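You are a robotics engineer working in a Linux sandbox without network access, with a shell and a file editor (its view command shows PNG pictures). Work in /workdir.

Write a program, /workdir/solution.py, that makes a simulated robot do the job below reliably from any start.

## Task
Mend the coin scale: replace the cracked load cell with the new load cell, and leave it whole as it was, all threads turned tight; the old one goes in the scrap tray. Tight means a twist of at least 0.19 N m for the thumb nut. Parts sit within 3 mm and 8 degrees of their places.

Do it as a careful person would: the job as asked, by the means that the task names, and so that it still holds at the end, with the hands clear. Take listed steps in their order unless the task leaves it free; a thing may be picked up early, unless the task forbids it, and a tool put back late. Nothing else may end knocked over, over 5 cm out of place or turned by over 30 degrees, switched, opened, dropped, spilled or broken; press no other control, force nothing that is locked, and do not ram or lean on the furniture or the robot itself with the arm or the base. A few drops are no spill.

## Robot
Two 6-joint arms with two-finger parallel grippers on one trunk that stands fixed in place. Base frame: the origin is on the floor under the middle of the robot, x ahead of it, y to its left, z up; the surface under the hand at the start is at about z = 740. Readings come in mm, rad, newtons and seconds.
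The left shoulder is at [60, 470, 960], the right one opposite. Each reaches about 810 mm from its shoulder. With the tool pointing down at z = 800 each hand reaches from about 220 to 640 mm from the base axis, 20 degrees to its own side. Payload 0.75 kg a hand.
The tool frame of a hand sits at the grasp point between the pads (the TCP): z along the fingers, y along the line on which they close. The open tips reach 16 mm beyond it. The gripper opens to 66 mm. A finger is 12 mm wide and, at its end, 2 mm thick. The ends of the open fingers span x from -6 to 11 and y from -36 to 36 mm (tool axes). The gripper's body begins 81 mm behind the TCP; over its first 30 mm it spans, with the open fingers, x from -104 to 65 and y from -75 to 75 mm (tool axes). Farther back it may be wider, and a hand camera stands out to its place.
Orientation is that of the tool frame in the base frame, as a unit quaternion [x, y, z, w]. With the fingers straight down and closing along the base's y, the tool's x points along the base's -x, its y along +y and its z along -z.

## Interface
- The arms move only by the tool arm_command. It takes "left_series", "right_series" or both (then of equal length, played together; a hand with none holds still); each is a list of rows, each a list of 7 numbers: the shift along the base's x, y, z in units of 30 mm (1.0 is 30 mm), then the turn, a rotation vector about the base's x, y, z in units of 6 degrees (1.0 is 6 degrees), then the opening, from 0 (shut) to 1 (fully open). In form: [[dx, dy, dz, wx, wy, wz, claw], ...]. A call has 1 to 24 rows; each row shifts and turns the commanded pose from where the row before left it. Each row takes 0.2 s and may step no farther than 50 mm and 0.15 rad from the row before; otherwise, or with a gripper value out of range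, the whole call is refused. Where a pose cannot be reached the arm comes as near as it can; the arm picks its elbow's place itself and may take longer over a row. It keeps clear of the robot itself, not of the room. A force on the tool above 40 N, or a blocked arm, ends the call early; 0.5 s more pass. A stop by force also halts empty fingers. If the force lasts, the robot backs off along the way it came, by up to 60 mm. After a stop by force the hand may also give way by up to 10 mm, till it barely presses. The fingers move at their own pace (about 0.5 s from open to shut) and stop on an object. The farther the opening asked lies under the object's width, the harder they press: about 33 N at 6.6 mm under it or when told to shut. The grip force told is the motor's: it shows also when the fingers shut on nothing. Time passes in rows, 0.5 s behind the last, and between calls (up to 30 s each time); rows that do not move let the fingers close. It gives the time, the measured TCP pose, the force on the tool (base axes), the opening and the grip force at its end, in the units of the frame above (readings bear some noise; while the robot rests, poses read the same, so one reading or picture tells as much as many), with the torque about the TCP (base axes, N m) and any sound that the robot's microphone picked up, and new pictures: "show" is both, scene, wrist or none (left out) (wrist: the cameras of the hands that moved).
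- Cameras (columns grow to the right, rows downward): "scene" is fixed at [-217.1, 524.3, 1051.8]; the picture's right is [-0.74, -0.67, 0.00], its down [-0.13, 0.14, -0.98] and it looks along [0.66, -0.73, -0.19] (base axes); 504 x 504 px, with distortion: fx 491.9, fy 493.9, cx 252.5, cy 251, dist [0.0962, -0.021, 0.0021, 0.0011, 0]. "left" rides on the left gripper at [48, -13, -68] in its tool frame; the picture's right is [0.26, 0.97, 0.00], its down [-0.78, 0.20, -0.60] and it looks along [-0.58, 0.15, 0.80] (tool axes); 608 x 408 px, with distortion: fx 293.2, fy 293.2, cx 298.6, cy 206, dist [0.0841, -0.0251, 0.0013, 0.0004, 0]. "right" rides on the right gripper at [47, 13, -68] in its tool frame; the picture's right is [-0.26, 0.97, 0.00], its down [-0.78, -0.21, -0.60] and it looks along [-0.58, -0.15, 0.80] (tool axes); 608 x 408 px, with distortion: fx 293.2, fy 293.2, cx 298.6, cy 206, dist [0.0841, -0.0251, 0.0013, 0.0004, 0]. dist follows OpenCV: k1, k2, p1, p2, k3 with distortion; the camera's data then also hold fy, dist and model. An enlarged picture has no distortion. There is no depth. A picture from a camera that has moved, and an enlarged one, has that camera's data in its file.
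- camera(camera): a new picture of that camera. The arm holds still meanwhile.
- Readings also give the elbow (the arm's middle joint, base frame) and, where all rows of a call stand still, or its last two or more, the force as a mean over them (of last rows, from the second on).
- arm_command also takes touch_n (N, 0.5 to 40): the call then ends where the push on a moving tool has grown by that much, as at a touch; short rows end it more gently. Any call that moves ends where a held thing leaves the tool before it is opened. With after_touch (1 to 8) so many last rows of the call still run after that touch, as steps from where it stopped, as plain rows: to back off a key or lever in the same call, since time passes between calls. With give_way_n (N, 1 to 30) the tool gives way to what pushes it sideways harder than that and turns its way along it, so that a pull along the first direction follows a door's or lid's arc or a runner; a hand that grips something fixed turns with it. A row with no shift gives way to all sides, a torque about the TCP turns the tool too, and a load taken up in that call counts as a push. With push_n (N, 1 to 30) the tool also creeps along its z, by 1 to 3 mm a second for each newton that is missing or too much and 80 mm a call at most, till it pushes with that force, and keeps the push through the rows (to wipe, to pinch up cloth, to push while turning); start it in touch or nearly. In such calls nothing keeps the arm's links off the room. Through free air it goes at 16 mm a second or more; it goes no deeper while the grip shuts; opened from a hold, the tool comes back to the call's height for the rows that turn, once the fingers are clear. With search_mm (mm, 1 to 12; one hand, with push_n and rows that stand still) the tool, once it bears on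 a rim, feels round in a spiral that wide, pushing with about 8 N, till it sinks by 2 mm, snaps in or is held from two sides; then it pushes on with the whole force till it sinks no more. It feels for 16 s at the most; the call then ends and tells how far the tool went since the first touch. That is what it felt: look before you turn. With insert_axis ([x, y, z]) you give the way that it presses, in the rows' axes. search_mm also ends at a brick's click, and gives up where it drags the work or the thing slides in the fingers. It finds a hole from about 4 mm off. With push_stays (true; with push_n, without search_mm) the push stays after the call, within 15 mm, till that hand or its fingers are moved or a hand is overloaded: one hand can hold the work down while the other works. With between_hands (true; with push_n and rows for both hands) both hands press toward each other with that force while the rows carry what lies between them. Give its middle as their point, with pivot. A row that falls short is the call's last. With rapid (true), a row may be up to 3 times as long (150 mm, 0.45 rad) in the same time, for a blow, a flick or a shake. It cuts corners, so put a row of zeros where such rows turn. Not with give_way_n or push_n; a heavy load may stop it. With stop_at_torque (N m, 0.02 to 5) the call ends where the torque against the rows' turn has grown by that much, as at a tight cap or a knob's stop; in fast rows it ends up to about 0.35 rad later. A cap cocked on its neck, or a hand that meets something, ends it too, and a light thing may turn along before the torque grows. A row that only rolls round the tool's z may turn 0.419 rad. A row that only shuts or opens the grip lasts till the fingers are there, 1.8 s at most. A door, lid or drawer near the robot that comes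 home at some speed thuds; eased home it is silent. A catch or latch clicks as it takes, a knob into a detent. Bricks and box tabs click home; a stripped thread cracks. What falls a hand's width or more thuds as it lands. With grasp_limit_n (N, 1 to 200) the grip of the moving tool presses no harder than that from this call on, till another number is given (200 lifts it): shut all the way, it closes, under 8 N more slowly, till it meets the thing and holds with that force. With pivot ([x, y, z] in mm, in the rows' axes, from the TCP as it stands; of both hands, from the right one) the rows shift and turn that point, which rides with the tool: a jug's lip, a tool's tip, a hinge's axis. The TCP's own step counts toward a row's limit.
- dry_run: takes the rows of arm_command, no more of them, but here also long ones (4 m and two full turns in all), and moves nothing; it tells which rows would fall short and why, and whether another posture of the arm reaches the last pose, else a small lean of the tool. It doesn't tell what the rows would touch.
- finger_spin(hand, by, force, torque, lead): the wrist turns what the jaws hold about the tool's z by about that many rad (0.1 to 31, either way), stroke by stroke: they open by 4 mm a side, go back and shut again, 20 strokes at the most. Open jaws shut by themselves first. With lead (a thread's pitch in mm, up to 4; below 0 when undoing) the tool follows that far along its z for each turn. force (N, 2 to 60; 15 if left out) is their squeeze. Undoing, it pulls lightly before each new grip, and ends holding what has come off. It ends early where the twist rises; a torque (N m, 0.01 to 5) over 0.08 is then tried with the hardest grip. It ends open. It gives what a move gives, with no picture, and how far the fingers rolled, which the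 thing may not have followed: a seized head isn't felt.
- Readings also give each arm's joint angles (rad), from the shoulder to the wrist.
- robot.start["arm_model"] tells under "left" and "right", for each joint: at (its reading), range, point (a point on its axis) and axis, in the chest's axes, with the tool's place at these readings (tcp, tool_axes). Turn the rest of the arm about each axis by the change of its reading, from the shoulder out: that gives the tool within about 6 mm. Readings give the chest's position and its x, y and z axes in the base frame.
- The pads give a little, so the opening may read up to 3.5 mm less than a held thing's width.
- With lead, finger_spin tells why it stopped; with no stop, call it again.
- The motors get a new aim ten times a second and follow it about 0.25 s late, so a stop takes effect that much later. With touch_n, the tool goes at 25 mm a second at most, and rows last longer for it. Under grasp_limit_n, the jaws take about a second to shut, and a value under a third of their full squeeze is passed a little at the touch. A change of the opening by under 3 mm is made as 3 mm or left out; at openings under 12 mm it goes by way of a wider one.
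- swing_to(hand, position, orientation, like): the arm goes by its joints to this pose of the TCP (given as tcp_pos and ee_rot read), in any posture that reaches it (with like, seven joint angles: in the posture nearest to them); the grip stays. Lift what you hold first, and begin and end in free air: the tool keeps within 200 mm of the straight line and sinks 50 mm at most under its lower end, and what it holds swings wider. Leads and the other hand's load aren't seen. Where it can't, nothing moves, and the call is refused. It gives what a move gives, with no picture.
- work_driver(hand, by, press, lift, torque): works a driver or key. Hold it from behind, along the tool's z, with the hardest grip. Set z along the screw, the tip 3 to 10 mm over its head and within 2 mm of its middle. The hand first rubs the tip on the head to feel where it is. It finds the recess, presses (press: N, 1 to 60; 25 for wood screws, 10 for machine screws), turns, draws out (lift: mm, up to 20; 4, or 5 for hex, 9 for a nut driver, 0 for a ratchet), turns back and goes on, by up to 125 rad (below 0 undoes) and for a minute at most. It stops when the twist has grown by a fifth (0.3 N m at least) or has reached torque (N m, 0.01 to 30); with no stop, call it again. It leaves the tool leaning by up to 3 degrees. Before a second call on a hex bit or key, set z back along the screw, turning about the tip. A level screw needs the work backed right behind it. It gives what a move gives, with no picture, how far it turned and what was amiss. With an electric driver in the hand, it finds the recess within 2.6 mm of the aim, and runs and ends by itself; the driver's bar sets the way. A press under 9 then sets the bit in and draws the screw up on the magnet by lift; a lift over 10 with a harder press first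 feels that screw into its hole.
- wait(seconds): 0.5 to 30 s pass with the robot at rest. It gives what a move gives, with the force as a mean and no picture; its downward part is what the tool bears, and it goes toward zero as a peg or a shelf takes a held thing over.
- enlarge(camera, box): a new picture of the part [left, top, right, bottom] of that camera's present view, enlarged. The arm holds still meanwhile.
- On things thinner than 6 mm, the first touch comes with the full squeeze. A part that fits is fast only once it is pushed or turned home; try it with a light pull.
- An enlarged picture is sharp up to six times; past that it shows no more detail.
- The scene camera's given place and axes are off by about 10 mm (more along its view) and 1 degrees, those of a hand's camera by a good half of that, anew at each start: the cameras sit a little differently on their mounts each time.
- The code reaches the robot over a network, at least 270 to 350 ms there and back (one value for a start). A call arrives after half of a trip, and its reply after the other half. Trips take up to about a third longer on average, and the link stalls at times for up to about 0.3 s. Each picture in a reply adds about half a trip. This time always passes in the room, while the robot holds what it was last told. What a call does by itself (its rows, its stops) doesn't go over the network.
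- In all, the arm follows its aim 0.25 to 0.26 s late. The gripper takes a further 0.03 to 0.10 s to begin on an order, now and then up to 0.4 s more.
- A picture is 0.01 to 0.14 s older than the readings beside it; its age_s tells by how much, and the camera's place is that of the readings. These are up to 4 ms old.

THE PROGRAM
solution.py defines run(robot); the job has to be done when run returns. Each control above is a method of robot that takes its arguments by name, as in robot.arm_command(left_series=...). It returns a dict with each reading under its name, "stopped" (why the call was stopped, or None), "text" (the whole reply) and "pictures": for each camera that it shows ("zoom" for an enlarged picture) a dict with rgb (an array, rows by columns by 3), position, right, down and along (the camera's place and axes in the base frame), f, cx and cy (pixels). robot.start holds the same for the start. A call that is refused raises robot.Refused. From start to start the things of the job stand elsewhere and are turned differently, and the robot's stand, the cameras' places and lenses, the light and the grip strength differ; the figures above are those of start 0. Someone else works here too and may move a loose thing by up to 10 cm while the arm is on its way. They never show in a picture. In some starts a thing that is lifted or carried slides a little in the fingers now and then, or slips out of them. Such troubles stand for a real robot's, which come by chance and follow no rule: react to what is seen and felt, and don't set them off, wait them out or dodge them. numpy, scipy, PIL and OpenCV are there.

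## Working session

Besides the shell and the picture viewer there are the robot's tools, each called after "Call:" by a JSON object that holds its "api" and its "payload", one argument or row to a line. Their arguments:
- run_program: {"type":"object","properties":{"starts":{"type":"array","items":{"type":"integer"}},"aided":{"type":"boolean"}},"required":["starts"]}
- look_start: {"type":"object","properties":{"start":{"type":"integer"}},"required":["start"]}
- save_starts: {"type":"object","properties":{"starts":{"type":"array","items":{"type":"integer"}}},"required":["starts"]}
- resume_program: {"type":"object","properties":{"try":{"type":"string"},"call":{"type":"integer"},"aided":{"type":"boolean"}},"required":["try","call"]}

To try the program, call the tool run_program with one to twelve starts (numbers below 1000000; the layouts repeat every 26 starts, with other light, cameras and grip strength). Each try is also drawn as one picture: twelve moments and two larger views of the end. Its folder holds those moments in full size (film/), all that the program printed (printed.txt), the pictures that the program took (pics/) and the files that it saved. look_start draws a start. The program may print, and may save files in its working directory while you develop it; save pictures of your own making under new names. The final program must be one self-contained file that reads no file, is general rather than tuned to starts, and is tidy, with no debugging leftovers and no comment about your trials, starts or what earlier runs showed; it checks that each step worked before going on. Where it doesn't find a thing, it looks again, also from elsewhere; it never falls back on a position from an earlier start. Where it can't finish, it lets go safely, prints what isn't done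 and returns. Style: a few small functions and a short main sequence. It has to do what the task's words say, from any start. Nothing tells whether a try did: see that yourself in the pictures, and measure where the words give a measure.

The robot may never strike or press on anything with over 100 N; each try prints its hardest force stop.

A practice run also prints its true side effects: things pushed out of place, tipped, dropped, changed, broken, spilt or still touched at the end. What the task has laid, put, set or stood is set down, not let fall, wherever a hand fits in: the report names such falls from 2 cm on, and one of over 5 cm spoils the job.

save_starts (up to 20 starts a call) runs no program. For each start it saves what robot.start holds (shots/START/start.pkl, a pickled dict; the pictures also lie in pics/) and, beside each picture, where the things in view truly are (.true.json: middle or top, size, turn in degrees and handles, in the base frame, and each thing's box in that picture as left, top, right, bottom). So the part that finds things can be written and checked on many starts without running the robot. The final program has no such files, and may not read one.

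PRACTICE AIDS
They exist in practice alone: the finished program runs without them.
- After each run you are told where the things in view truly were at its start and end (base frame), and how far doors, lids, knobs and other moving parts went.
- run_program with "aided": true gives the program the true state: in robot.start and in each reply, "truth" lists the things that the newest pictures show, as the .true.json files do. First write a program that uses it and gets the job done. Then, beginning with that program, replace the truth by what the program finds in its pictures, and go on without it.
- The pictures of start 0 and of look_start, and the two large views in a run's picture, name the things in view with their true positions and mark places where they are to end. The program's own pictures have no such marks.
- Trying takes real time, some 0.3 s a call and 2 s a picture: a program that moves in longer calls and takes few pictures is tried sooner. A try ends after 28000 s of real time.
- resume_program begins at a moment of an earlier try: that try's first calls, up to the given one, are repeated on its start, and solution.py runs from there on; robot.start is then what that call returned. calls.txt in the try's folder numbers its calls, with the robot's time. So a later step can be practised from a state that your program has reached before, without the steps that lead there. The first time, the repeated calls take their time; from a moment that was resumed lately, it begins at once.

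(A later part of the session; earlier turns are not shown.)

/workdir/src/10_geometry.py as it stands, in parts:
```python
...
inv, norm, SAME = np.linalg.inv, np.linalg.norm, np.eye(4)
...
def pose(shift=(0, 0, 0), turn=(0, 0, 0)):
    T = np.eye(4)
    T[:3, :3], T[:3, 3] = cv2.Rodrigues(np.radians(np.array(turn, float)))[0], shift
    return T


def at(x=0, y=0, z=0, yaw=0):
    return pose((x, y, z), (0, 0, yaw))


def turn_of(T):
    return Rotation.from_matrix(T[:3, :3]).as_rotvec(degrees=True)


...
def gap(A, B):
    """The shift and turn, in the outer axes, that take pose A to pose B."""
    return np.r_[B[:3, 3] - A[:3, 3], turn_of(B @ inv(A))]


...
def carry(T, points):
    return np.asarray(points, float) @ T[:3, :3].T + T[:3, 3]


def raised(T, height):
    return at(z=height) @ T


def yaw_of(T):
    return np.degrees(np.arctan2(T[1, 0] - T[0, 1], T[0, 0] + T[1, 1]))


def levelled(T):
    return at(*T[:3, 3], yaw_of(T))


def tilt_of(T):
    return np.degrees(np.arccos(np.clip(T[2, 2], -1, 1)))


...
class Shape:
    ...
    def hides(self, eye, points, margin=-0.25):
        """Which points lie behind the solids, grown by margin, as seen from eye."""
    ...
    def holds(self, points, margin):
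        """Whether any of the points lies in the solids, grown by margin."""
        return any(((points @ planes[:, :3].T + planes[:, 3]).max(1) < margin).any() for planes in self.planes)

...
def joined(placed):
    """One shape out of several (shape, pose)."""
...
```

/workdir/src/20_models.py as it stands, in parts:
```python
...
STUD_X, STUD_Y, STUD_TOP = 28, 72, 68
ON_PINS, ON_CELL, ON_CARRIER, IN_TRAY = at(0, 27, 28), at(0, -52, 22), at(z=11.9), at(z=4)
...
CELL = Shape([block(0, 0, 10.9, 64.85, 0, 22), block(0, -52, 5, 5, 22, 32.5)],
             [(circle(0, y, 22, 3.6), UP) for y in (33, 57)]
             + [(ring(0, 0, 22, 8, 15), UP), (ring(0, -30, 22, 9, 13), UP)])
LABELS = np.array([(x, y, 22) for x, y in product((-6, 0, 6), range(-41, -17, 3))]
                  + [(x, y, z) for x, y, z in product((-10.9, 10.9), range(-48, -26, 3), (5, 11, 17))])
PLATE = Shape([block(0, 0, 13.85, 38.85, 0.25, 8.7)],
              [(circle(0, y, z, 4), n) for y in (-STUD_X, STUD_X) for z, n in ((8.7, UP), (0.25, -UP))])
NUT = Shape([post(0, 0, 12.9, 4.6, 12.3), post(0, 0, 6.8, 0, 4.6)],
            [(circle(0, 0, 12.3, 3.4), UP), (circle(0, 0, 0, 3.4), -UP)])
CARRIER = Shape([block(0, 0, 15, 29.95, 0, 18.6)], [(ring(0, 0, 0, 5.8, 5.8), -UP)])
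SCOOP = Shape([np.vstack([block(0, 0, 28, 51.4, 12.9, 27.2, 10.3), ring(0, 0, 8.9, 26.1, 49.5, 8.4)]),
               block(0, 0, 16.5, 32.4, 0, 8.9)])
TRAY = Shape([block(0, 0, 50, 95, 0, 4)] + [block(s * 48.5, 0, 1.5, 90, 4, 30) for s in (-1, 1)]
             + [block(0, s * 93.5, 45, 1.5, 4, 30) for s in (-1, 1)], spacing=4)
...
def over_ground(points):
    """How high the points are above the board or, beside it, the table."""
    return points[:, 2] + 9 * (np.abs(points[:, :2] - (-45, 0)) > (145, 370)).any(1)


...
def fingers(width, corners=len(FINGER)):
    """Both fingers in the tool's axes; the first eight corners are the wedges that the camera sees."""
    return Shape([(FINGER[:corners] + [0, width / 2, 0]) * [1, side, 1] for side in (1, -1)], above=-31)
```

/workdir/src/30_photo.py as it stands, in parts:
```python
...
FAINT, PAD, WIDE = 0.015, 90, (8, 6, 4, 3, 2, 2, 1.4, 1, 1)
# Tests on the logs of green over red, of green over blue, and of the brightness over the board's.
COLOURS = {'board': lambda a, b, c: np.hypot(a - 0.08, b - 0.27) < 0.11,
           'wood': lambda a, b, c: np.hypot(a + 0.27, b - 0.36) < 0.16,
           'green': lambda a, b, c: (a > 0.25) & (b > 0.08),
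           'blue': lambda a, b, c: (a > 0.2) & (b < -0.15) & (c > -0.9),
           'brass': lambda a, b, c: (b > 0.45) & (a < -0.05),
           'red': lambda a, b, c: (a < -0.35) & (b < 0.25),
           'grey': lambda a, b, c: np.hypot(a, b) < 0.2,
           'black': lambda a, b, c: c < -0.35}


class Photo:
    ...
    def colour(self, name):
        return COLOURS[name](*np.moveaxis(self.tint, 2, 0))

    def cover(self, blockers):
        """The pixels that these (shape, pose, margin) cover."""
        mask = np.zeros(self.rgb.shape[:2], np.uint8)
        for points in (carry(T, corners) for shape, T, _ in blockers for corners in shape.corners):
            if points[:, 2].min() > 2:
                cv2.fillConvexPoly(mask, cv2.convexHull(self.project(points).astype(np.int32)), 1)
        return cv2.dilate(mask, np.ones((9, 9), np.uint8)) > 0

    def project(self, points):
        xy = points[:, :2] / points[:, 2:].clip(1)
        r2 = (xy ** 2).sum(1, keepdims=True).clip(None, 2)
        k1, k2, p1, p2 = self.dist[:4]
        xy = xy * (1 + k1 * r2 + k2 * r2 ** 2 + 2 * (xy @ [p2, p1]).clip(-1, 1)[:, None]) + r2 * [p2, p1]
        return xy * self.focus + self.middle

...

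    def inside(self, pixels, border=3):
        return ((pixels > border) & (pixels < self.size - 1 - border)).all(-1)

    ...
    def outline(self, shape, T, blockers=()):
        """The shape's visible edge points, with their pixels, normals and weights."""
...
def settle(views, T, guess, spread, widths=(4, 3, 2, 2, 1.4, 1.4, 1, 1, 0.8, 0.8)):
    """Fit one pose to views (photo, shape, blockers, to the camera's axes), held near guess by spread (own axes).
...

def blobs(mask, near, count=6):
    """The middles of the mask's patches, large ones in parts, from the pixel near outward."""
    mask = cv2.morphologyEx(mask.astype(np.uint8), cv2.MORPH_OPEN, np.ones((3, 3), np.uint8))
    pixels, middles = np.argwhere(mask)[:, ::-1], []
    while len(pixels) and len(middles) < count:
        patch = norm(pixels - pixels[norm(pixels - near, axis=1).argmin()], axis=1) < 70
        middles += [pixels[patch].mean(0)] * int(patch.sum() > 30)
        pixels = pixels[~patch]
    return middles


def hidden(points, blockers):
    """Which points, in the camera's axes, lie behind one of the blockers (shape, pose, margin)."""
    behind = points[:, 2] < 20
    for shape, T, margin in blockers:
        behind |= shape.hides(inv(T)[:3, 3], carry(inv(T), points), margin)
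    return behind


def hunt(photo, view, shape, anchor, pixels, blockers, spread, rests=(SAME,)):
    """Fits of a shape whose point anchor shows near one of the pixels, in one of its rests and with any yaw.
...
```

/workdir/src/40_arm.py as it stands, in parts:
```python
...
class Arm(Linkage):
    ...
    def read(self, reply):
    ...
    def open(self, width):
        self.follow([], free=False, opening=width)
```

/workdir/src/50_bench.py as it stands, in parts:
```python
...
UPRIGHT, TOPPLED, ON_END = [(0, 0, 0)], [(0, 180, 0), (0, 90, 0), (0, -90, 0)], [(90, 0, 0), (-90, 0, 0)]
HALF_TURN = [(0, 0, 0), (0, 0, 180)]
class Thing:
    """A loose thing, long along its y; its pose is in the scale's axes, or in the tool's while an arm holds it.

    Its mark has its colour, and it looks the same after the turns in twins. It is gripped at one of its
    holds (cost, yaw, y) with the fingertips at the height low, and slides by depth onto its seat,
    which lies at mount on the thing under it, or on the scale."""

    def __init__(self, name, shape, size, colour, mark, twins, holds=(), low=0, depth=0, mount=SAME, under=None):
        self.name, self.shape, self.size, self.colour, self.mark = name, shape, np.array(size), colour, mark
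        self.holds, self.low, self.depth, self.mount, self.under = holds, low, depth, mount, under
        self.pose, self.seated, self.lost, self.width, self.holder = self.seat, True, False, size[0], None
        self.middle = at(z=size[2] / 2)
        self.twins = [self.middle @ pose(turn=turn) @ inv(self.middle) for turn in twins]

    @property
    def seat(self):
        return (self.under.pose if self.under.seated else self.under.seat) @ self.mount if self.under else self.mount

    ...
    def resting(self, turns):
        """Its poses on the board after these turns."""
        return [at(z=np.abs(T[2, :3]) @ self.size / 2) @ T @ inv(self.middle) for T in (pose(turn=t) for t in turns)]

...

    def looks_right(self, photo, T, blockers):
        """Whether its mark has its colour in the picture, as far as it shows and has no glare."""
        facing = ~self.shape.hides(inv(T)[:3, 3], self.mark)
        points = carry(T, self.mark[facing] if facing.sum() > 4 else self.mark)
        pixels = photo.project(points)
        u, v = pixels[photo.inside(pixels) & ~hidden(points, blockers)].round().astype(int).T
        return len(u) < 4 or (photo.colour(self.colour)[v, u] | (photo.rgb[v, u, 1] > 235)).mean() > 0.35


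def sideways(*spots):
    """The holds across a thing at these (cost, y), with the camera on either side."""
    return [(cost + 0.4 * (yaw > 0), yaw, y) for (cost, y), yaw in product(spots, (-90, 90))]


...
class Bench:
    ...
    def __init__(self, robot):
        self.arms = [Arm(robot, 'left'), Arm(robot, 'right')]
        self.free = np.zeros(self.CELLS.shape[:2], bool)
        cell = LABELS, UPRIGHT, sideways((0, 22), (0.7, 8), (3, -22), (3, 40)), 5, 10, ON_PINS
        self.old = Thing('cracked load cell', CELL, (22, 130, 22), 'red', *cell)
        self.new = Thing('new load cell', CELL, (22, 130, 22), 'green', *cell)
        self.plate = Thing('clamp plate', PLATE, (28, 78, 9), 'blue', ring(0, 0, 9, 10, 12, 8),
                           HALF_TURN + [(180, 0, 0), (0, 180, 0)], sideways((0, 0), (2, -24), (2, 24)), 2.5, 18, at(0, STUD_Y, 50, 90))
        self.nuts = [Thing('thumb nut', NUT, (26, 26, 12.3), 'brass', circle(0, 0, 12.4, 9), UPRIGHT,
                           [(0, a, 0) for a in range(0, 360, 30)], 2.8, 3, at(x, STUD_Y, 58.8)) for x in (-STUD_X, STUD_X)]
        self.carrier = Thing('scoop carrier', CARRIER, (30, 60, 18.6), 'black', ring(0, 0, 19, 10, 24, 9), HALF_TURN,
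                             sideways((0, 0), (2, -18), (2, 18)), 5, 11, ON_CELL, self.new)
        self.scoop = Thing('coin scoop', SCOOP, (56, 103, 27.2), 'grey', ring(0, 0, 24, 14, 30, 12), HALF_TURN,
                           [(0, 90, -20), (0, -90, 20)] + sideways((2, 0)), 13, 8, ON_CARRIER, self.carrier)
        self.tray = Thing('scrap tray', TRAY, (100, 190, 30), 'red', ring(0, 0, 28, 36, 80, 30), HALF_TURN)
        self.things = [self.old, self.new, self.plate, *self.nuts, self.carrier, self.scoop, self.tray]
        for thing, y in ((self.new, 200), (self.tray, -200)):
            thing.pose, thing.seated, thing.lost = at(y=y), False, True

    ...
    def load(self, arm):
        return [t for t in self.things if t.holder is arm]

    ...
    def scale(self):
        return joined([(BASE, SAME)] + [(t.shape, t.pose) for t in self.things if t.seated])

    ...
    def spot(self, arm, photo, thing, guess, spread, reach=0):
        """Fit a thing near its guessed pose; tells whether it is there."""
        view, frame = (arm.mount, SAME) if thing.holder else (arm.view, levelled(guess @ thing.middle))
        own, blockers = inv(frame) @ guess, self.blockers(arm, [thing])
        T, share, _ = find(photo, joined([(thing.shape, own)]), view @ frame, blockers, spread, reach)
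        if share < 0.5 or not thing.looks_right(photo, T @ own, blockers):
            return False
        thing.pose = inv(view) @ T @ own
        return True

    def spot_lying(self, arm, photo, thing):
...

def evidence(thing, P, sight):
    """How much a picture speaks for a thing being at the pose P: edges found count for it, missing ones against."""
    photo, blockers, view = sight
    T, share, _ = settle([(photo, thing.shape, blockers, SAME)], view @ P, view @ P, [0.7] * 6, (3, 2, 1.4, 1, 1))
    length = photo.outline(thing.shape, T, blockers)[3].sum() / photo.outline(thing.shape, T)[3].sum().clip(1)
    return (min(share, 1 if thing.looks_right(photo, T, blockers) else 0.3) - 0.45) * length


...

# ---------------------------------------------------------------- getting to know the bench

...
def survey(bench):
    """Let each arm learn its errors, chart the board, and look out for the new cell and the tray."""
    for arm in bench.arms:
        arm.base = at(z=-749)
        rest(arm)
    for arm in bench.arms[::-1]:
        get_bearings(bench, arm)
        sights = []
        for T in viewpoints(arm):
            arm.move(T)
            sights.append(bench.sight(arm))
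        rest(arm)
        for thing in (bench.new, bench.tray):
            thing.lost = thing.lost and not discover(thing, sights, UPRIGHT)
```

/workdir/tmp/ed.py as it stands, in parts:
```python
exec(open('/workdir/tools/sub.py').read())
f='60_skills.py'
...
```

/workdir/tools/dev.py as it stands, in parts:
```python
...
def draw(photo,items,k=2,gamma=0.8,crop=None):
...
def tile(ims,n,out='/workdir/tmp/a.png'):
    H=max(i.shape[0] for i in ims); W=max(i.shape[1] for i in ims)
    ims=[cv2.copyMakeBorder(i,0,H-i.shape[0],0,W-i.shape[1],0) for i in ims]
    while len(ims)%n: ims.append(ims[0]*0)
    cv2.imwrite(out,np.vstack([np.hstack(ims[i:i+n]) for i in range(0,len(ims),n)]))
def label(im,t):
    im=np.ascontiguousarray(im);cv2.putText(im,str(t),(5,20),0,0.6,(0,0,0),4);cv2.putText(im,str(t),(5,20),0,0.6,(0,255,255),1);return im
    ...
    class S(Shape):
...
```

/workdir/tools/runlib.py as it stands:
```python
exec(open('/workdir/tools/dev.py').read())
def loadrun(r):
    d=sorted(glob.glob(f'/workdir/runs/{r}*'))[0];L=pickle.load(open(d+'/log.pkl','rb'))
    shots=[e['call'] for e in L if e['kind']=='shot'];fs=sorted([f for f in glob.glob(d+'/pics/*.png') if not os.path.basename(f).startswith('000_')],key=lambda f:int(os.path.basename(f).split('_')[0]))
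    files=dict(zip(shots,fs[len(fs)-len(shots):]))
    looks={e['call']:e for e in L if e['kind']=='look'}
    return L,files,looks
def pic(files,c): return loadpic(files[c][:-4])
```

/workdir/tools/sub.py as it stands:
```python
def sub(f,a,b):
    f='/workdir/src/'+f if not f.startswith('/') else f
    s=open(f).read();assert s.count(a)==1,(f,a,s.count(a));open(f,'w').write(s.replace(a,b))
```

```bash
cd /workdir && cat tools/sub.py && cat > tmp/ed1.py <<'EOF'
exec(open('/workdir/tools/sub.py').read())
f='/workdir/src/30_photo.py'
sub(f,"""# Tests on the logs of green over red, of green over blue, and of the brightness over the board's.
COLOURS = {'board': lambda a, b, c: np.hypot(a - 0.08, b - 0.27) < 0.11,
           'wood': lambda a, b, c: np.hypot(a + 0.27, b - 0.36) < 0.16,
           'green': lambda a, b, c: (a > 0.25) & (b > 0.08),
           'blue': lambda a, b, c: (a > 0.2) & (b < -0.15) & (c > -0.9),
           'brass': lambda a, b, c: (b > 0.45) & (a < -0.05),
           'red': lambda a, b, c: (a < -0.35) & (b < 0.25),
           'grey': lambda a, b, c: np.hypot(a, b) < 0.2,
           'black': lambda a, b, c: c < -0.35}
""","""# Tests on the logs of green over red, of green over blue, and of the brightness over the board's.
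COLOURS = {'board': lambda a, b, c: np.hypot(a - 0.08, b - 0.27) < 0.11,
           'green': lambda a, b, c: (a > 0.25) & (b > 0.08),
           'blue': lambda a, b, c: (a > 0.15) & (b < -0.12) & (c > -0.9),
           'brass': lambda a, b, c: (b > 0.52) & (a < -0.05),
           'red': lambda a, b, c: (a < -0.35) & (b < 0.25),
           'grey': lambda a, b, c: np.hypot(a + 0.03, b - 0.04) < 0.09}
""")
sub(f,"""    def inside(self, pixels""","""    def ground(self, view):
        \"\"\"Where the ray of each pixel meets the board.\"\"\"
        camera = inv(view)
        rays = self.rays(np.indices(self.size).T) @ camera[:3, :3].T
        return (camera[:2, 3] - camera[2, 3] * rays[:, :2] / rays[:, 2:].clip(None, -0.01)).reshape(*self.size[::-1], 2)

    def inside(self, pixels""")
sub(f,"""def blobs(mask, near, count=6):""","""def blobs(mask, near, count):""")
sub(f,"""    pixels, middles = np.argwhere(mask)[:, ::-1], []
    while len(pixels) and len(middles) < count:
        patch = norm(pixels - pixels[norm(pixels - near, axis=1).argmin()], axis=1) < 70
""","""    labels = cv2.connectedComponents(cv2.dilate(mask, np.ones((9, 9), np.uint8)))[1]
    pixels, middles = np.argwhere(mask)[:, ::-1], []
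    while len(pixels) and len(middles) < count:
        u, v = pixels[norm(pixels - near, axis=1).argmin()]
        patch = (norm(pixels - (u, v), axis=1) < 90) & (labels[pixels[:, 1], pixels[:, 0]] == labels[v, u])
""")
f='/workdir/src/50_bench.py'
sub(f,"""    Its mark has its colour, and it looks the same after the turns in twins. It is gripped at one of its
    holds (cost, yaw, y) with the fingertips at the height low, and slides by depth onto its seat,
    which lies at mount on the thing under it, or on the scale.\"\"\"

    def __init__(self, name, shape, size, colour, mark, twins, holds=(), low=0, depth=0, mount=SAME, under=None):
        self.name, self.shape, self.size, self.colour, self.mark = name, shape, np.array(size), colour, mark
""","""    It looks the same after the turns in twins. It is gripped at one of its holds (cost, yaw, y) with the
    fingertips at the height low, and slides by depth onto its seat, which lies at mount on the thing
    under it, or on the scale.\"\"\"

    def __init__(self, name, colour, shape, size, twins, holds=(), low=0, depth=0, mount=SAME, under=None):
        self.name, self.shape, self.size, self.colour = name, shape, np.array(size), colour
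        self.mark = LABELS if shape is CELL else shape.points
""")
a=open(f).read();i=a.index("    def looks_right");j=a.index("def sideways")
a=a[:i]+'''    def coloured(self, photo, T, blockers):
        """How much of its mark, as far as the picture shows it, has its colour."""
        points = carry(T, self.mark[~self.shape.hides(inv(T)[:3, 3], self.mark)])
        pixels = photo.project(points)
        u, v = pixels[photo.inside(pixels) & ~hidden(points, blockers)].round().astype(int).T
        near = cv2.dilate(photo.colour(self.colour).astype(np.uint8), np.ones((9, 9), np.uint8))
        return (near[v, u].sum() + 2) / (len(u) + 4)


'''+a[j:]
i=a.index("        cell = LABELS");j=a.index("        self.things = [")
a=a[:i]+'''        cell = CELL, (22, 130, 22), UPRIGHT, sideways((0, 22), (0.7, 8), (3, -22), (3, 40)), 5, 10, ON_PINS
        self.old, self.new = Thing('cracked load cell', 'red', *cell), Thing('new load cell', 'green', *cell)
        self.plate = Thing('clamp plate', 'blue', PLATE, (28, 78, 9), HALF_TURN + [(180, 0, 0), (0, 180, 0)],
                           sideways((0, 0), (2, -24), (2, 24)), 2.5, 18, at(0, STUD_Y, 50, 90))
        self.nuts = [Thing('thumb nut', 'brass', NUT, (26, 26, 12.3), UPRIGHT, [(0, a, 0) for a in range(0, 360, 30)],
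                           2.8, 3, at(x, STUD_Y, 58.8)) for x in (-STUD_X, STUD_X)]
        self.carrier = Thing('scoop carrier', 'grey', CARRIER, (30, 60, 18.6), HALF_TURN,
                             sideways((0, 0), (2, -18), (2, 18)), 5, 11, ON_CELL, self.new)
        self.scoop = Thing('coin scoop', 'grey', SCOOP, (56, 103, 27.2), HALF_TURN,
                           [(0, 90, -20), (0, -90, 20)] + sideways((2, 0)), 13, 8, ON_CARRIER, self.carrier)
        self.tray = Thing('scrap tray', 'red', TRAY, (100, 190, 30), HALF_TURN)
'''+a[j:]
a=a.replace("""        if share < 0.5 or not thing.looks_right(photo, T @ own, blockers):
            return False
        thing.pose = inv(view) @ T @ own
        return True
""","""        thing.pose = inv(view) @ T @ own if share > 0.5 else thing.pose
        return share > 0.5
""")
i=a.index("def evidence");j=a.index("# ---------------------------------------------------------------- getting to know")
a=a[:i]+'''# ---------------------------------------------------------------- finding a thing whose place is not known

def guesses(thing, sight, spot, radius, turns):
    """The poses that fit the patches of a thing's colour in a picture, within radius of a spot on the board."""
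    photo, blockers, view = sight
    mask = photo.colour(thing.colour) & (norm(photo.ground(view) - spot, axis=2) < radius) & ~photo.cover(blockers[:1])
    near, known = photo.project(carry(view, [(*spot, 10)])), photo.cover(blockers[1:])
    pixels = blobs(mask & ~known, near, 4) + blobs(mask & known, near, 2)
    spread = (20, 20, 5, 3, 1, 15) if turns is UPRIGHT else [10] * 6
    fits = hunt(photo, view, thing.shape, thing.mark.mean(0), pixels, blockers, spread, thing.resting(turns))
    return [inv(view) @ T for T, share, _ in fits if share > 0.5][:4]


def possible(thing, P, sight):
    """Whether a thing can lie at the pose P: in nothing else, and not in the air."""
    _, blockers, view = sight
    points = carry(P, thing.shape.points)
    near, within = (over_ground(points).min() < margin or any(
        shape.holds(carry(inv(T) @ view, points), margin) for shape, T, _ in blockers[1:]) for margin in (10, -3.5))
    return near and not within


def weigh(thing, guess, sights):
    """Fit a guessed pose to all the pictures; gives its merit and the pose.

    Edges that are found and the right colour speak for it, missing ones against it."""
    frame = levelled(guess @ thing.middle)
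    shape, merit = joined([(thing.shape, inv(frame) @ guess)]), 0
    F = settle([(photo, shape, blockers, view) for photo, blockers, view in sights], frame, frame, (9, 9, 4, 4, 4, 9), WIDE)[0]
    P = F @ inv(frame) @ guess
    for photo, blockers, view in sights if possible(thing, P, sights[0]) else ():
        T, share, _ = settle([(photo, thing.shape, blockers, SAME)], view @ P, view @ P, [0.7] * 6, (3, 2, 1.4, 1, 1))
        length = photo.outline(thing.shape, T, blockers)[3].sum() * norm(T[:3, 3]) / norm(thing.size) / photo.focus[0]
        merit += (share + 0.2 * thing.coloured(photo, T, blockers) - 0.65) * length
    return merit, P


def discover(thing, sights, spot, radius, turns=UPRIGHT):
    """Search the pictures for a lost thing, resting after one of the turns; tells whether they agree on a pose."""
    poses = [thing.pose, raised(thing.pose, -carry(thing.pose, thing.shape.points)[:, 2].min()), raised(thing.seat, 3)]
    poses += [P for sight in sights for P in guesses(thing, sight, spot, radius, turns)]
    merit, P = max((weigh(thing, P, sights) for P in poses), key=lambda fit: fit[0])
    flips = [P @ thing.middle @ at(yaw=yaw) @ pose(turn=turn) @ inv(thing.middle) for yaw, turn in product((0, 180), turns[:4])]
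    merit, P = max([(merit, P)] + [weigh(thing, flip, sights) for flip in flips[1:]], key=lambda fit: fit[0])
    MERIT[0] = merit
    if merit < 0.2:
        return False
    if thing.shape is NUT:
        P = P @ at(yaw=np.degrees(np.arctan2(-P[2, 0], P[2, 1])))
    thing.pose = min((P @ twin for twin in thing.twins), key=lambda T: tilt_of(T) + norm(gap(thing.pose, T)[3:]) / 4)
    return True


MERIT = [0]


'''+a[j:]
a=a.replace("not discover(thing, sights, UPRIGHT)","not discover(thing, sights, (-60, 200 * arm.side), 260)")
open(f,'w').write(a)
EOF
python3 tmp/ed1.py && grep -n "looks_right\|'wood'\|'black'" src/*.py dev/log.py
cat > tools/disc.py <<'EOF'
"""offline test of discover on recorded 'disc' entries: disc.py run [calls]"""
exec(open('/workdir/tools/runlib.py').read())
import time,types
start=pickle.load(open('/workdir/shots/0/start.pkl','rb'))
def s6(T): return np.r_[T[:3,3],turn_of(at(yaw=-yaw_of(T))@T)[:2],yaw_of(T)]
def mkbench(): return Bench(types.SimpleNamespace(start=start))
def entries(r):
    L,files,looks=loadrun(r)
    for e in L:
        if e['kind']=='disc' and e['sights']: yield e,files,looks
def sights_of(e,files):
    return [(pic(files,c),[((globals()[s] if isinstance(s,str) else fingers(s)),T,m) for s,T,m in b],v) for c,h,b,v in e['sights']]
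def setup(e,looks):
    b=mkbench();c=e['sights'][0][0];th=looks[c]['things']
    for t,(n,P,h,s) in zip(b.things,th):
        if P is not None: t.pose,t.seated=P,s
    cand=[t for t in b.things if t.name==e['name']]
    known=[inv(e['sights'][0][3])@T for s,T,m in e['sights'][0][2] if s=='NUT']
    if len(cand)>1: cand=[t for t in cand if not any(norm(gap(t.pose,K)[:3])<3 for K in known)] or cand
    return b,cand[0]
def aimed(sights):
    P=[]
    for ph,bl,v in sights:
        C=inv(v);d=C[:3,2];P.append((C[:3,3]-d*C[2,3]/d[2])[:2])
    return np.mean(P,0)
if __name__=='__main__':
  ims=[]
  for r in sys.argv[1:]:
    r,*calls=r.split(':');calls=list(map(int,calls))
    for e,files,looks in entries(r):
        if calls and e['call'] not in calls or not calls and os.environ.get('SURVEY','0')!=str(int(e['call']<50)): continue
        b,t=setup(e,looks);S=sights_of(e,files);t0=time.process_time();before=t.pose
        sv=e['call']<50
        ok=discover(t,S,(-60,200*(1 if e['sights'][0][1]=='left' else -1)),260) if sv else discover(t,S,aimed(S),170,UPRIGHT+TOPPLED+ON_END[:1])
        print(r,e['call'],t.name,len(S),'was',e['found'],e['pose'][:3,3].round() if e['found'] else '','| now',ok,'%.2f'%MERIT[0],*([t.pose[:3,3].round(1),'up',t.pose[2,:3].round(2),'yaw %.0f'%yaw_of(t.pose)] if ok else []),'last',before[:3,3].round(),'%.1fs'%(time.process_time()-t0),flush=True)
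        if os.environ.get('DRAW') and (ok or calls): ims+=[label(draw(p,[(t.shape,v@t.pose,bl)],1),f'{r[-2:]} {e["call"]}') for p,bl,v in S[:3]]
  if ims: tile(ims,3)
EOF
export OMP_NUM_THREADS=1 OPENBLAS_NUM_THREADS=1; (timeout 560 python3 tools/disc.py 024_start46 024_start43 024_start44 020_start42 020_start47 020_start43 > tmp/d1.txt 2>&1 & timeout 560 python3 tools/disc.py 020_start40:375 020_start41:164:435 020_start44:173 020_start45 020_start46:199:485 020_start50:180 020_start51 020_start48 > tmp/d2.txt 2>&1; wait); cat tmp/d1.txt tmp/d2.txt | cut -c1-190
```

```text
def sub(f,a,b):
    f='/workdir/src/'+f if not f.startswith('/') else f
    s=open(f).read();assert s.count(a)==1,(f,a,s.count(a));open(f,'w').write(s.replace(a,b))
024_start46 245 thumb nut 3 was True [ 46. 163.  16.] | now True 0.55 [ 51.1 162.3   2.7] up [0.   0.28 0.96] yaw -85 last [ 35. 131.  64.] 2.9s
024_start46 252 thumb nut 3 was True [ 51. 159.   1.] | now True 0.35 [ 46.5 163.4  16.7] up [-0.    0.42 -0.91] yaw 62 last [ 46. 163.  16.] 3.1s
024_start43 242 thumb nut 3 was True [  38. -258.    0.] | now True 0.88 [  37.8 -258.     0.3] up [-0.    0.06  1.  ] yaw -95 last [  46. -275.    7.] 4.4s
024_start43 249 thumb nut 3 was True [  38. -258.    1.] | now True 0.95 [  37.8 -258.2    0.5] up [-0.    0.03  1.  ] yaw -146 last [  38. -258.    0.] 4.3s
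024_start44 120 thumb nut 2 was False  | now True 0.58 [28.4 72.7 59.5] up [0.   0.05 1.  ] yaw -6 last [28. 72. 59.] 2.2s
024_start44 127 thumb nut 3 was False  | now True 0.41 [29.1 72.3 59.3] up [0.   0.03 1.  ] yaw -86 last [28. 72. 59.] 0.8s
024_start44 135 thumb nut 3 was False  | now True 0.45 [ -4.1 152.8   2. ] up [-0.    0.03  1.  ] yaw -149 last [28. 72. 59.] 1.6s
024_start44 143 thumb nut 3 was False  | now False 0.00 last [28. 72. 59.] 0.4s
024_start44 152 thumb nut 3 was False  | now False 0.00 last [28. 72. 59.] 0.3s
024_start44 160 thumb nut 3 was False  | now False 0.00 last [28. 72. 59.] 0.3s
024_start44 164 thumb nut 2 was False  | now True 0.67 [28.3 72.5 58.9] up [-0.    0.01  1.  ] yaw -56 last [28. 72. 59.] 2.3s
024_start44 172 thumb nut 3 was False  | now True 0.77 [28.2 72.3 59.3] up [0.   0.03 1.  ] yaw -32 last [28. 72. 59.] 3.5s
024_start44 179 thumb nut 3 was False  | now False 0.10 last [28. 72. 59.] 0.4s
024_start44 187 thumb nut 3 was False  | now True 0.47 [ -1.6 155.    1. ] up [0.   0.09 1.  ] yaw -16 last [28. 72. 59.] 1.6s
024_start44 194 thumb nut 3 was False  | now False 0.00 last [28. 72. 59.] 1.1s
020_start42 610 scoop carrier 3 was True [ -32. -332.    1.] | now True 0.72 [ -32.2 -332.2    0.7] up [0.   0.03 1.  ] yaw -1 last [  -4. -273.    0.] 4.7s
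020_start42 617 scoop carrier 3 was True [ -33. -333.    0.] | now True 0.52 [ -32.7 -332.8   -0.1] up [-0.01 -0.01  1.  ] yaw -1 last [ -32. -332.    1.] 5.0s
Traceback (most recent call last):
  File "/workdir/tools/disc.py", line 30, in <module>
    for e,files,looks in entries(r):
                         ~~~~~~~^^^
  File "/workdir/tools/disc.py", line 8, in entries
    L,files,looks=loadrun(r)
                  ~~~~~~~^^^
  File "<string>", line 3, in loadrun
FileNotFoundError: [Errno 2] No such file or directory: '/workdir/runs/020_start47/log.pkl'
020_start40 375 thumb nut 2 was False  | now True 0.61 [28.  72.9 60.1] up [0.   0.05 1.  ] yaw -8 last [28. 72. 60.] 2.0s
020_start41 164 thumb nut 3 was False  | now False 0.01 last [28. 72. 64.] 3.6s
020_start41 435 thumb nut 3 was True [ 13. 181.   1.] | now True 0.54 [ 13.3 181.1   1.3] up [0.   0.07 1.  ] yaw 132 last [28. 72. 64.] 2.0s
020_start44 173 thumb nut 2 was False  | now True 0.60 [28.1 72.6 63.8] up [0.   0.05 1.  ] yaw 13 last [28. 72. 64.] 2.3s
020_start45 201 thumb nut 3 was False  | now True 0.40 [33.9 73.8 59.7] up [0.   0.04 1.  ] yaw -58 last [28. 72. 63.] 0.8s
020_start45 209 thumb nut 3 was False  | now True 0.31 [29.1 73.2 63.5] up [-0.    0.09  1.  ] yaw -37 last [28. 72. 63.] 0.5s
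020_start45 216 thumb nut 3 was False  | now False 0.00 last [28. 72. 63.] 0.4s
020_start45 225 thumb nut 3 was False  | now False 0.00 last [28. 72. 63.] 0.4s
020_start45 233 thumb nut 3 was False  | now False 0.00 last [28. 72. 63.] 0.4s
020_start45 239 thumb nut 3 was False  | now True 0.73 [27.9 72.7 62.6] up [-0.    0.04  1.  ] yaw -46 last [28. 72. 63.] 2.9s
020_start45 245 thumb nut 3 was False  | now True 0.56 [  47.  -159.3    0. ] up [-0.    0.04  1.  ] yaw 22 last [28. 72. 63.] 2.4s
020_start45 252 thumb nut 3 was False  | now False 0.00 last [28. 72. 63.] 0.4s
020_start45 259 thumb nut 3 was False  | now False 0.10 last [28. 72. 63.] 2.2s
020_start45 265 thumb nut 3 was False  | now True 0.37 [34.6 74.  59.4] up [0.   0.04 1.  ] yaw -73 last [28. 72. 63.] 1.0s
020_start45 273 thumb nut 3 was False  | now True 0.33 [29.6 72.9 62.7] up [0.   0.06 1.  ] yaw -29 last [28. 72. 63.] 0.6s
020_start45 280 thumb nut 3 was False  | now False 0.00 last [28. 72. 63.] 0.4s
020_start45 289 thumb nut 3 was False  | now False 0.00 last [28. 72. 63.] 0.4s
020_start45 297 thumb nut 3 was False  | now False 0.00 last [28. 72. 63.] 0.4s
020_start45 303 thumb nut 3 was False  | now True 0.70 [27.8 72.5 62.6] up [0.   0.03 1.  ] yaw -71 last [28. 72. 63.] 3.3s
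020_start45 309 thumb nut 3 was False  | now True 0.41 [  47.6 -159.    -0.2] up [0.   0.05 1.  ] yaw 16 last [28. 72. 63.] 2.6s
020_start45 316 thumb nut 3 was False  | now False 0.00 last [28. 72. 63.] 0.4s
020_start45 323 thumb nut 3 was False  | now False 0.11 last [28. 72. 63.] 2.2s
020_start45 329 thumb nut 3 was False  | now True 0.37 [33.4 73.8 60. ] up [-0.    0.03  1.  ] yaw -55 last [28. 72. 63.] 0.9s
020_start45 337 thumb nut 3 was False  | now True 0.34 [29.5 73.1 62.9] up [0.   0.08 1.  ] yaw -30 last [28. 72. 63.] 0.5s
020_start45 344 thumb nut 3 was False  | now False 0.00 last [28. 72. 63.] 0.4s
020_start45 353 thumb nut 3 was False  | now False 0.00 last [28. 72. 63.] 0.4s
020_start45 361 thumb nut 3 was False  | now False 0.00 last [28. 72. 63.] 0.4s
020_start45 367 thumb nut 3 was False  | now True 0.73 [28.  72.7 62.5] up [0.   0.06 1.  ] yaw -75 last [28. 72. 63.] 3.4s
020_start45 373 thumb nut 3 was False  | now True 0.57 [  47.1 -159.2   -0. ] up [0.   0.04 1.  ] yaw 30 last [28. 72. 63.] 2.7s
020_start45 380 thumb nut 3 was False  | now False 0.00 last [28. 72. 63.] 0.4s
020_start45 387 thumb nut 3 was False  | now False 0.13 last [28. 72. 63.] 2.1s
020_start45 393 thumb nut 3 was False  | now True 0.36 [32.5 73.6 60.5] up [0.   0.03 1.  ] yaw -47 last [28. 72. 63.] 0.9s
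020_start45 401 thumb nut 3 was False  | now True 0.38 [30.8 72.3 61.7] up [-0.    0.04  1.  ] yaw -25 last [28. 72. 63.] 0.5s
020_start45 408 thumb nut 3 was False  | now False 0.00 last [28. 72. 63.] 0.4s
020_start45 417 thumb nut 3 was False  | now False 0.00 last [28. 72. 63.] 0.4s
020_start45 425 thumb nut 3 was False  | now False 0.00 last [28. 72. 63.] 0.4s
020_start45 431 thumb nut 3 was False  | now True 0.72 [27.8 72.6 62.6] up [0.   0.04 1.  ] yaw -70 last [28. 72. 63.] 3.2s
020_start45 437 thumb nut 3 was False  | now True 0.42 [  47.3 -159.3   -0.2] up [0.   0.04 1.  ] yaw 51 last [28. 72. 63.] 2.4s
020_start45 444 thumb nut 3 was False  | now False 0.00 last [28. 72. 63.] 0.4s
020_start45 451 thumb nut 3 was False  | now False 0.19 last [28. 72. 63.] 2.3s
020_start45 457 thumb nut 3 was False  | now True 0.39 [33.  73.6 60.2] up [-0.    0.03  1.  ] yaw -53 last [28. 72. 63.] 0.9s
020_start45 465 thumb nut 3 was False  | now True 0.41 [31.7 72.  61. ] up [-0.    0.04  1.  ] yaw -28 last [28. 72. 63.] 0.6s
020_start45 472 thumb nut 3 was False  | now False 0.00 last [28. 72. 63.] 0.4s
020_start45 481 thumb nut 3 was False  | now False 0.00 last [28. 72. 63.] 0.4s
020_start45 489 thumb nut 3 was False  | now False 0.00 last [28. 72. 63.] 0.4s
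020_start45 495 thumb nut 3 was False  | now True 0.70 [27.7 72.5 62.7] up [-0.    0.03  1.  ] yaw -72 last [28. 72. 63.] 3.4s
020_start45 501 thumb nut 3 was False  | now True 0.51 [  47.5 -159.2   -0.1] up [-0.    0.03  1.  ] yaw 41 last [28. 72. 63.] 2.7s
020_start45 508 thumb nut 3 was False  | now False 0.00 last [28. 72. 63.] 0.4s
020_start45 515 thumb nut 3 was False  | now False 0.17 last [28. 72. 63.] 2.4s
020_start45 521 thumb nut 3 was False  | now True 0.33 [32.7 73.1 61.1] up [-0.    0.07  1.  ] yaw -93 last [28. 72. 63.] 0.9s
020_start45 529 thumb nut 3 was False  | now True 0.30 [29.  73.  63.2] up [0.   0.08 1.  ] yaw -27 last [28. 72. 63.] 0.6s
020_start45 536 thumb nut 3 was False  | now False 0.00 last [28. 72. 63.] 0.4s
020_start45 545 thumb nut 3 was False  | now False 0.00 last [28. 72. 63.] 0.4s
020_start45 553 thumb nut 3 was False  | now False 0.00 last [28. 72. 63.] 0.4s
020_start45 559 thumb nut 3 was False  | now True 0.71 [27.8 72.6 62.5] up [0.   0.04 1.  ] yaw -65 last [28. 72. 63.] 3.2s
020_start45 565 thumb nut 3 was False  | now True 0.59 [  47.3 -159.2    0.1] up [0.   0.03 1.  ] yaw 61 last [28. 72. 63.] 2.7s
020_start45 572 thumb nut 3 was False  | now False 0.00 last [28. 72. 63.] 0.4s
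020_start45 579 thumb nut 3 was False  | now True 0.25 [  47.8 -159.5    0.3] up [-0.    0.07  1.  ] yaw -64 last [28. 72. 63.] 2.3s
020_start45 585 thumb nut 3 was False  | now True 0.34 [33.9 73.5 60. ] up [0.   0.06 1.  ] yaw -94 last [28. 72. 63.] 1.0s
020_start45 593 thumb nut 3 was False  | now True 0.33 [30.3 73.3 62.7] up [0.   0.1  0.99] yaw -40 last [28. 72. 63.] 0.6s
020_start45 600 thumb nut 3 was False  | now False 0.00 last [28. 72. 63.] 0.4s
020_start45 609 thumb nut 3 was False  | now False 0.00 last [28. 72. 63.] 0.4s
020_start45 617 thumb nut 3 was False  | now False 0.00 last [28. 72. 63.] 0.4s
020_start45 623 thumb nut 3 was False  | now True 0.71 [27.7 72.7 62.4] up [0.   0.03 1.  ] yaw -58 last [28. 72. 63.] 3.5s
020_start45 629 thumb nut 3 was False  | now True 0.58 [  47.3 -159.    -0. ] up [-0.    0.04  1.  ] yaw 33 last [28. 72. 63.] 2.6s
020_start45 636 thumb nut 3 was False  | now False 0.00 last [28. 72. 63.] 0.4s
020_start45 643 thumb nut 3 was False  | now True 0.25 [  48.6 -160.2    1. ] up [0.   0.13 0.99] yaw -103 last [28. 72. 63.] 2.4s
020_start46 485 thumb nut 3 was True [ 47. 156.   1.] | now True 0.60 [27.  72.4 62.4] up [-0.    0.04  1.  ] yaw -3 last [28. 72. 62.] 3.3s
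020_start50 180 thumb nut 2 was False  | now True 0.59 [28.2 72.5 61.8] up [0.   0.06 1.  ] yaw 20 last [28. 72. 62.] 2.4s
020_start51 255 new load cell 3 was True [-0. 26. 28.] | now True 0.80 [-0.3 26.1 27.5] up [ 0.01 -0.01  1.  ] yaw -1 last [ 0. 25. 27.] 2.7s
020_start51 255 new load cell 3 was True [-0. 26. 28.] | now True 0.80 [-0.3 26.1 27.5] up [ 0.01 -0.01  1.  ] yaw -1 last [ 0. 25. 27.] 2.7s
020_start51 373 thumb nut 3 was False  | now True 0.95 [27.6 72.6 63. ] up [0.   0.04 1.  ] yaw -2 last [28. 72. 62.] 4.3s
020_start51 380 thumb nut 3 was False  | now True 0.60 [27.5 71.9 63. ] up [0.   0.03 1.  ] yaw 151 last [28. 72. 62.] 2.8s
020_start51 387 thumb nut 3 was False  | now True 0.21 [29.9 71.5 61.9] up [0.   0.05 1.  ] yaw -28 last [28. 72. 62.] 1.1s
020_start51 397 thumb nut 3 was False  | now False 0.00 last [28. 72. 62.] 0.4s
020_start51 406 thumb nut 3 was False  | now False 0.00 last [28. 72. 62.] 0.3s
020_start51 418 thumb nut 3 was False  | now False 0.00 last [28. 72. 62.] 0.3s
020_start51 422 thumb nut 2 was False  | now True 0.39 [27.8 72.5 62.6] up [-0.    0.04  1.  ] yaw 27 last [28. 72. 62.] 2.3s
020_start51 430 thumb nut 3 was False  | now True 0.82 [ 12.5 151.5   0.6] up [-0.    0.04  1.  ] yaw -162 last [28. 72. 62.] 3.4s
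020_start51 441 thumb nut 3 was False  | now False 0.00 last [28. 72. 62.] 0.3s
020_start51 449 thumb nut 3 was False  | now False 0.00 last [28. 72. 62.] 0.3s
020_start51 459 thumb nut 3 was False  | now False 0.00 last [28. 72. 62.] 1.2s
020_start51 467 thumb nut 3 was False  | now True 0.29 [ 13.  151.8  -1.7] up [-0.    0.05  1.  ] yaw 61 last [28. 72. 62.] 1.7s
020_start51 473 thumb nut 3 was False  | now False 0.00 last [28. 72. 62.] 0.3s
020_start51 480 thumb nut 3 was False  | now False 0.00 last [28. 72. 62.] 0.3s
020_start51 490 thumb nut 3 was False  | now False 0.00 last [28. 72. 62.] 0.4s
020_start51 498 thumb nut 3 was False  | now False 0.00 last [28. 72. 62.] 0.4s
020_start51 508 thumb nut 3 was False  | now False 0.00 last [28. 72. 62.] 0.3s
020_start51 514 thumb nut 2 was False  | now True 0.37 [27.7 72.1 62.7] up [0.   0.01 1.  ] yaw 18 last [28. 72. 62.] 2.3s
020_start51 522 thumb nut 3 was False  | now True 0.71 [28.  72.4 62.5] up [0.   0.02 1.  ] yaw 11 last [28. 72. 62.] 3.2s
020_start51 533 thumb nut 3 was False  | now False 0.00 last [28. 72. 62.] 0.3s
020_start51 542 thumb nut 3 was False  | now False 0.14 last [28. 72. 62.] 1.6s
020_start51 552 thumb nut 3 was False  | now False 0.00 last [28. 72. 62.] 1.2s
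020_start51 560 thumb nut 3 was False  | now True 0.55 [ 11.3 152.8   0.6] up [-0.    0.1   0.99] yaw 70 last [28. 72. 62.] 2.5s
020_start51 566 thumb nut 3 was False  | now False 0.00 last [28. 72. 62.] 0.3s
020_start51 573 thumb nut 3 was False  | now False 0.00 last [28. 72. 62.] 0.3s
020_start51 583 thumb nut 3 was False  | now False 0.00 last [28. 72. 62.] 0.3s
020_start51 592 thumb nut 3 was False  | now True 0.27 [  4.4 148.5   9.3] up [-0.    0.09  1.  ] yaw 90 last [28. 72. 62.] 1.2s
020_start51 602 thumb nut 3 was False  | now False 0.00 last [28. 72. 62.] 0.3s
020_start51 608 thumb nut 2 was False  | now True 0.37 [27.5 72.3 62.8] up [-0.    0.03  1.  ] yaw 39 last [28. 72. 62.] 2.2s
020_start51 617 thumb nut 3 was False  | now True 0.55 [28.  72.3 62.6] up [-0.    0.01  1.  ] yaw 51 last [28. 72. 62.] 3.1s
020_start51 628 thumb nut 3 was False  | now False 0.00 last [28. 72. 62.] 0.3s
020_start51 637 thumb nut 3 was False  | now True 0.58 [ 13.4 151.8  -0.1] up [0.   0.04 1.  ] yaw -88 last [28. 72. 62.] 1.6s
020_start51 647 thumb nut 3 was False  | now False 0.00 last [28. 72. 62.] 1.2s
020_start51 655 thumb nut 3 was False  | now True 0.39 [ 10.7 152.9   1.8] up [0.   0.1  0.99] yaw 80 last [28. 72. 62.] 1.8s
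020_start51 661 thumb nut 3 was False  | now False 0.00 last [28. 72. 62.] 0.3s
020_start51 668 thumb nut 3 was False  | now False 0.00 last [28. 72. 62.] 0.3s
020_start51 678 thumb nut 3 was False  | now False 0.00 last [28. 72. 62.] 0.3s
020_start51 687 thumb nut 3 was False  | now True 0.27 [ 10.7 151.4   1.4] up [-0.    0.03  1.  ] yaw 74 last [28. 72. 62.] 1.1s
020_start51 697 thumb nut 3 was False  | now False 0.00 last [28. 72. 62.] 0.3s
020_start51 703 thumb nut 2 was False  | now True 0.35 [27.6 72.6 62.5] up [0.   0.04 1.  ] yaw 31 last [28. 72. 62.] 2.2s
020_start51 712 thumb nut 3 was False  | now True 0.86 [27.8 72.4 62.6] up [0.   0.02 1.  ] yaw 54 last [28. 72. 62.] 2.2s
020_start51 723 thumb nut 3 was False  | now False 0.00 last [28. 72. 62.] 0.3s
020_start51 733 thumb nut 3 was False  | now True 0.33 [ 12.2 151.7   0.3] up [0.   0.07 1.  ] yaw 151 last [28. 72. 62.] 0.9s
020_start51 743 thumb nut 3 was False  | now False 0.00 last [28. 72. 62.] 1.2s
020_start51 761 thumb nut 2 was False  | now True 0.35 [30.  70.1 62.4] up [-0.    0.05  1.  ] yaw -0 last [28. 72. 62.] 1.0s
020_start51 768 thumb nut 3 was False  | now True 0.29 [30.5 73.9 60.4] up [0.   0.04 1.  ] yaw -18 last [28. 72. 62.] 0.5s
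020_start51 777 thumb nut 3 was False  | now False 0.17 last [28. 72. 62.] 1.1s
020_start51 789 thumb nut 3 was False  | now False 0.00 last [28. 72. 62.] 0.4s
020_start51 798 thumb nut 3 was False  | now False 0.00 last [28. 72. 62.] 0.3s
020_start51 808 thumb nut 3 was False  | now False 0.00 last [28. 72. 62.] 0.3s
020_start51 814 thumb nut 2 was False  | now True 0.41 [27.6 72.6 62.6] up [-0.    0.06  1.  ] yaw 43 last [28. 72. 62.] 2.4s
020_start51 822 thumb nut 3 was False  | now True 0.66 [ 12.6 152.3   0.1] up [-0.    0.02  1.  ] yaw -131 last [28. 72. 62.] 1.8s
020_start51 833 thumb nut 3 was False  | now False 0.00 last [28. 72. 62.] 0.3s
020_start51 841 thumb nut 3 was False  | now False 0.00 last [28. 72. 62.] 0.3s
020_start51 851 thumb nut 3 was False  | now False 0.00 last [28. 72. 62.] 1.2s
020_start48 512 scoop carrier 3 was False  | now True 0.94 [ -0.4 -24.6  50.2] up [0.01 0.04 1.  ] yaw 3 last [  0. -25.  50.] 4.3s
020_start48 518 scoop carrier 3 was False  | now True 0.52 [ -0.3 -24.9  50.1] up [ 0.01 -0.    1.  ] yaw 2 last [  0. -25.  50.] 3.8s
020_start48 525 scoop carrier 3 was False  | now False 0.13 last [  0. -25.  50.] 4.1s
020_start48 532 scoop carrier 3 was True [-52. -69.   3.] | now True 0.36 [-125.4 -218.6   39.5] up [-0.99  0.   -0.16] yaw -0 last [  0. -25.  50.] 3.5s
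020_start48 540 scoop carrier 3 was True [-55. -77.  19.] | now True 0.92 [ -0.3 -24.8  50. ] up [-0.    0.01  1.  ] yaw 5 last [-52. -69.   3.] 3.3s
```

```bash
cd /workdir && export OMP_NUM_THREADS=1 OPENBLAS_NUM_THREADS=1; DRAW=1 python3 tools/disc.py 024_start46:245:252 020_start41:164 020_start48:532 | cut -c1-170;  grep -nE "^\[(25[2-9]|26[0-9]|27[0-5]) " runs/024_start46/log.txt | grep -E "spot|ROUTE|open" | cut -c1-230
```

```text
024_start46 245 thumb nut 3 was True [ 46. 163.  16.] | now True 0.55 [ 51.1 162.3   2.7] up [0.   0.28 0.96] yaw -85 last [ 35. 131.  64.] 3.2s
024_start46 252 thumb nut 3 was True [ 51. 159.   1.] | now True 0.35 [ 46.5 163.4  16.7] up [-0.    0.42 -0.91] yaw 62 last [ 46. 163.  16.] 3.3s
020_start41 164 thumb nut 3 was False  | now False 0.01 last [28. 72. 64.] 3.9s
020_start48 532 scoop carrier 3 was True [-52. -69.   3.] | now True 0.36 [-125.4 -218.6   39.5] up [-0.99  0.   -0.16] yaw -0 last [  0. -25.  50.] 3.4s
485:[252 614s] ROUTE thumb nut left tilts 9 7 up [-0.   0.3  1. ] [0. 0. 1.] grip at [ 0.    1.67 20.65] x [ 0.    0.99 -0.14] from [  50.73  159.39    0.83   17.45    0.   -144.  ] to [ 44. 208.   0.   0.   0.   0.] whole
488:[255 626s]   spot thumb nut  True share 0.53 n 107 moved [-0.36  0.97  2.34  3.12 -0.01 10.65] at [  52.06  158.81    3.27   20.56   -0.3  -133.31]
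495:[261 633s]   spot thumb nut  True share 0.54 n 106 moved [ 0.22  0.31  0.07  0.73 -0.11  2.4 ] at [  52.26  158.46    3.37   21.29   -0.12 -130.94]
501:[268 648s] open left 0 -> 24.2 33.6 F [-2.7  3.1  0.6] M [-0.06 -0.01  0.03] at [ 48.19 162.41  24.74]
504:[270 650s]   spot thumb nut held False share 0.39 n 89 moved [-0.99 -0.07  2.19 -0.42 -0.91  0.08] at [  52.29  159.03   17.49   21.21    0.83 -130.91]
505:[270 650s]   spot thumb nut held False share 0.42 n 88 moved [-1.29  0.02  3.48 -0.89 -3.06  0.31] at [  52.29  159.03   17.49   21.21    0.83 -130.91]
508:[272 654s]   spot thumb nut held False share 0.37 n 89 moved [-1.05 -0.24  1.93 -0.33 -0.43  0.11] at [ 43.5  207.01  28.91   0.1    0.02   0.05]
509:[272 654s]   spot thumb nut held False share 0.37 n 88 moved [-1.2  -0.19  2.34 -0.49 -0.89  0.3 ] at [ 43.5  207.01  28.91   0.1    0.02   0.05]
511:[274 659s] move left 3 to [ 43.32 210.04  43.46] err [-0.01  0.32 -1.23  0.02  0.12  0.17] bend 1.00 F [ 0.7 -0.3 -3.2] M [-0.06 -0.04 -0.08] w 38.2 {'opening': np.float64(38.0)} 
513:[275 659s]   spot thumb nut  True share 0.65 n 116 moved [-0.71  1.8  -4.97 -0.46 -0.38 -4.12] at [ 42.81 209.24  -5.74  -0.44  -0.4   -4.24]
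516:[275 659s] ROUTE clamp plate left tilts 24 24 up [0. 0. 1.] [0. 0. 1.] grip at [-0.    4.88 21.19] x [-0.    0.91 -0.41] from [ 0. 72. 50.  0.  0. 90.] to [ 20. 264.   0.   0.   0.  90.] whole
```

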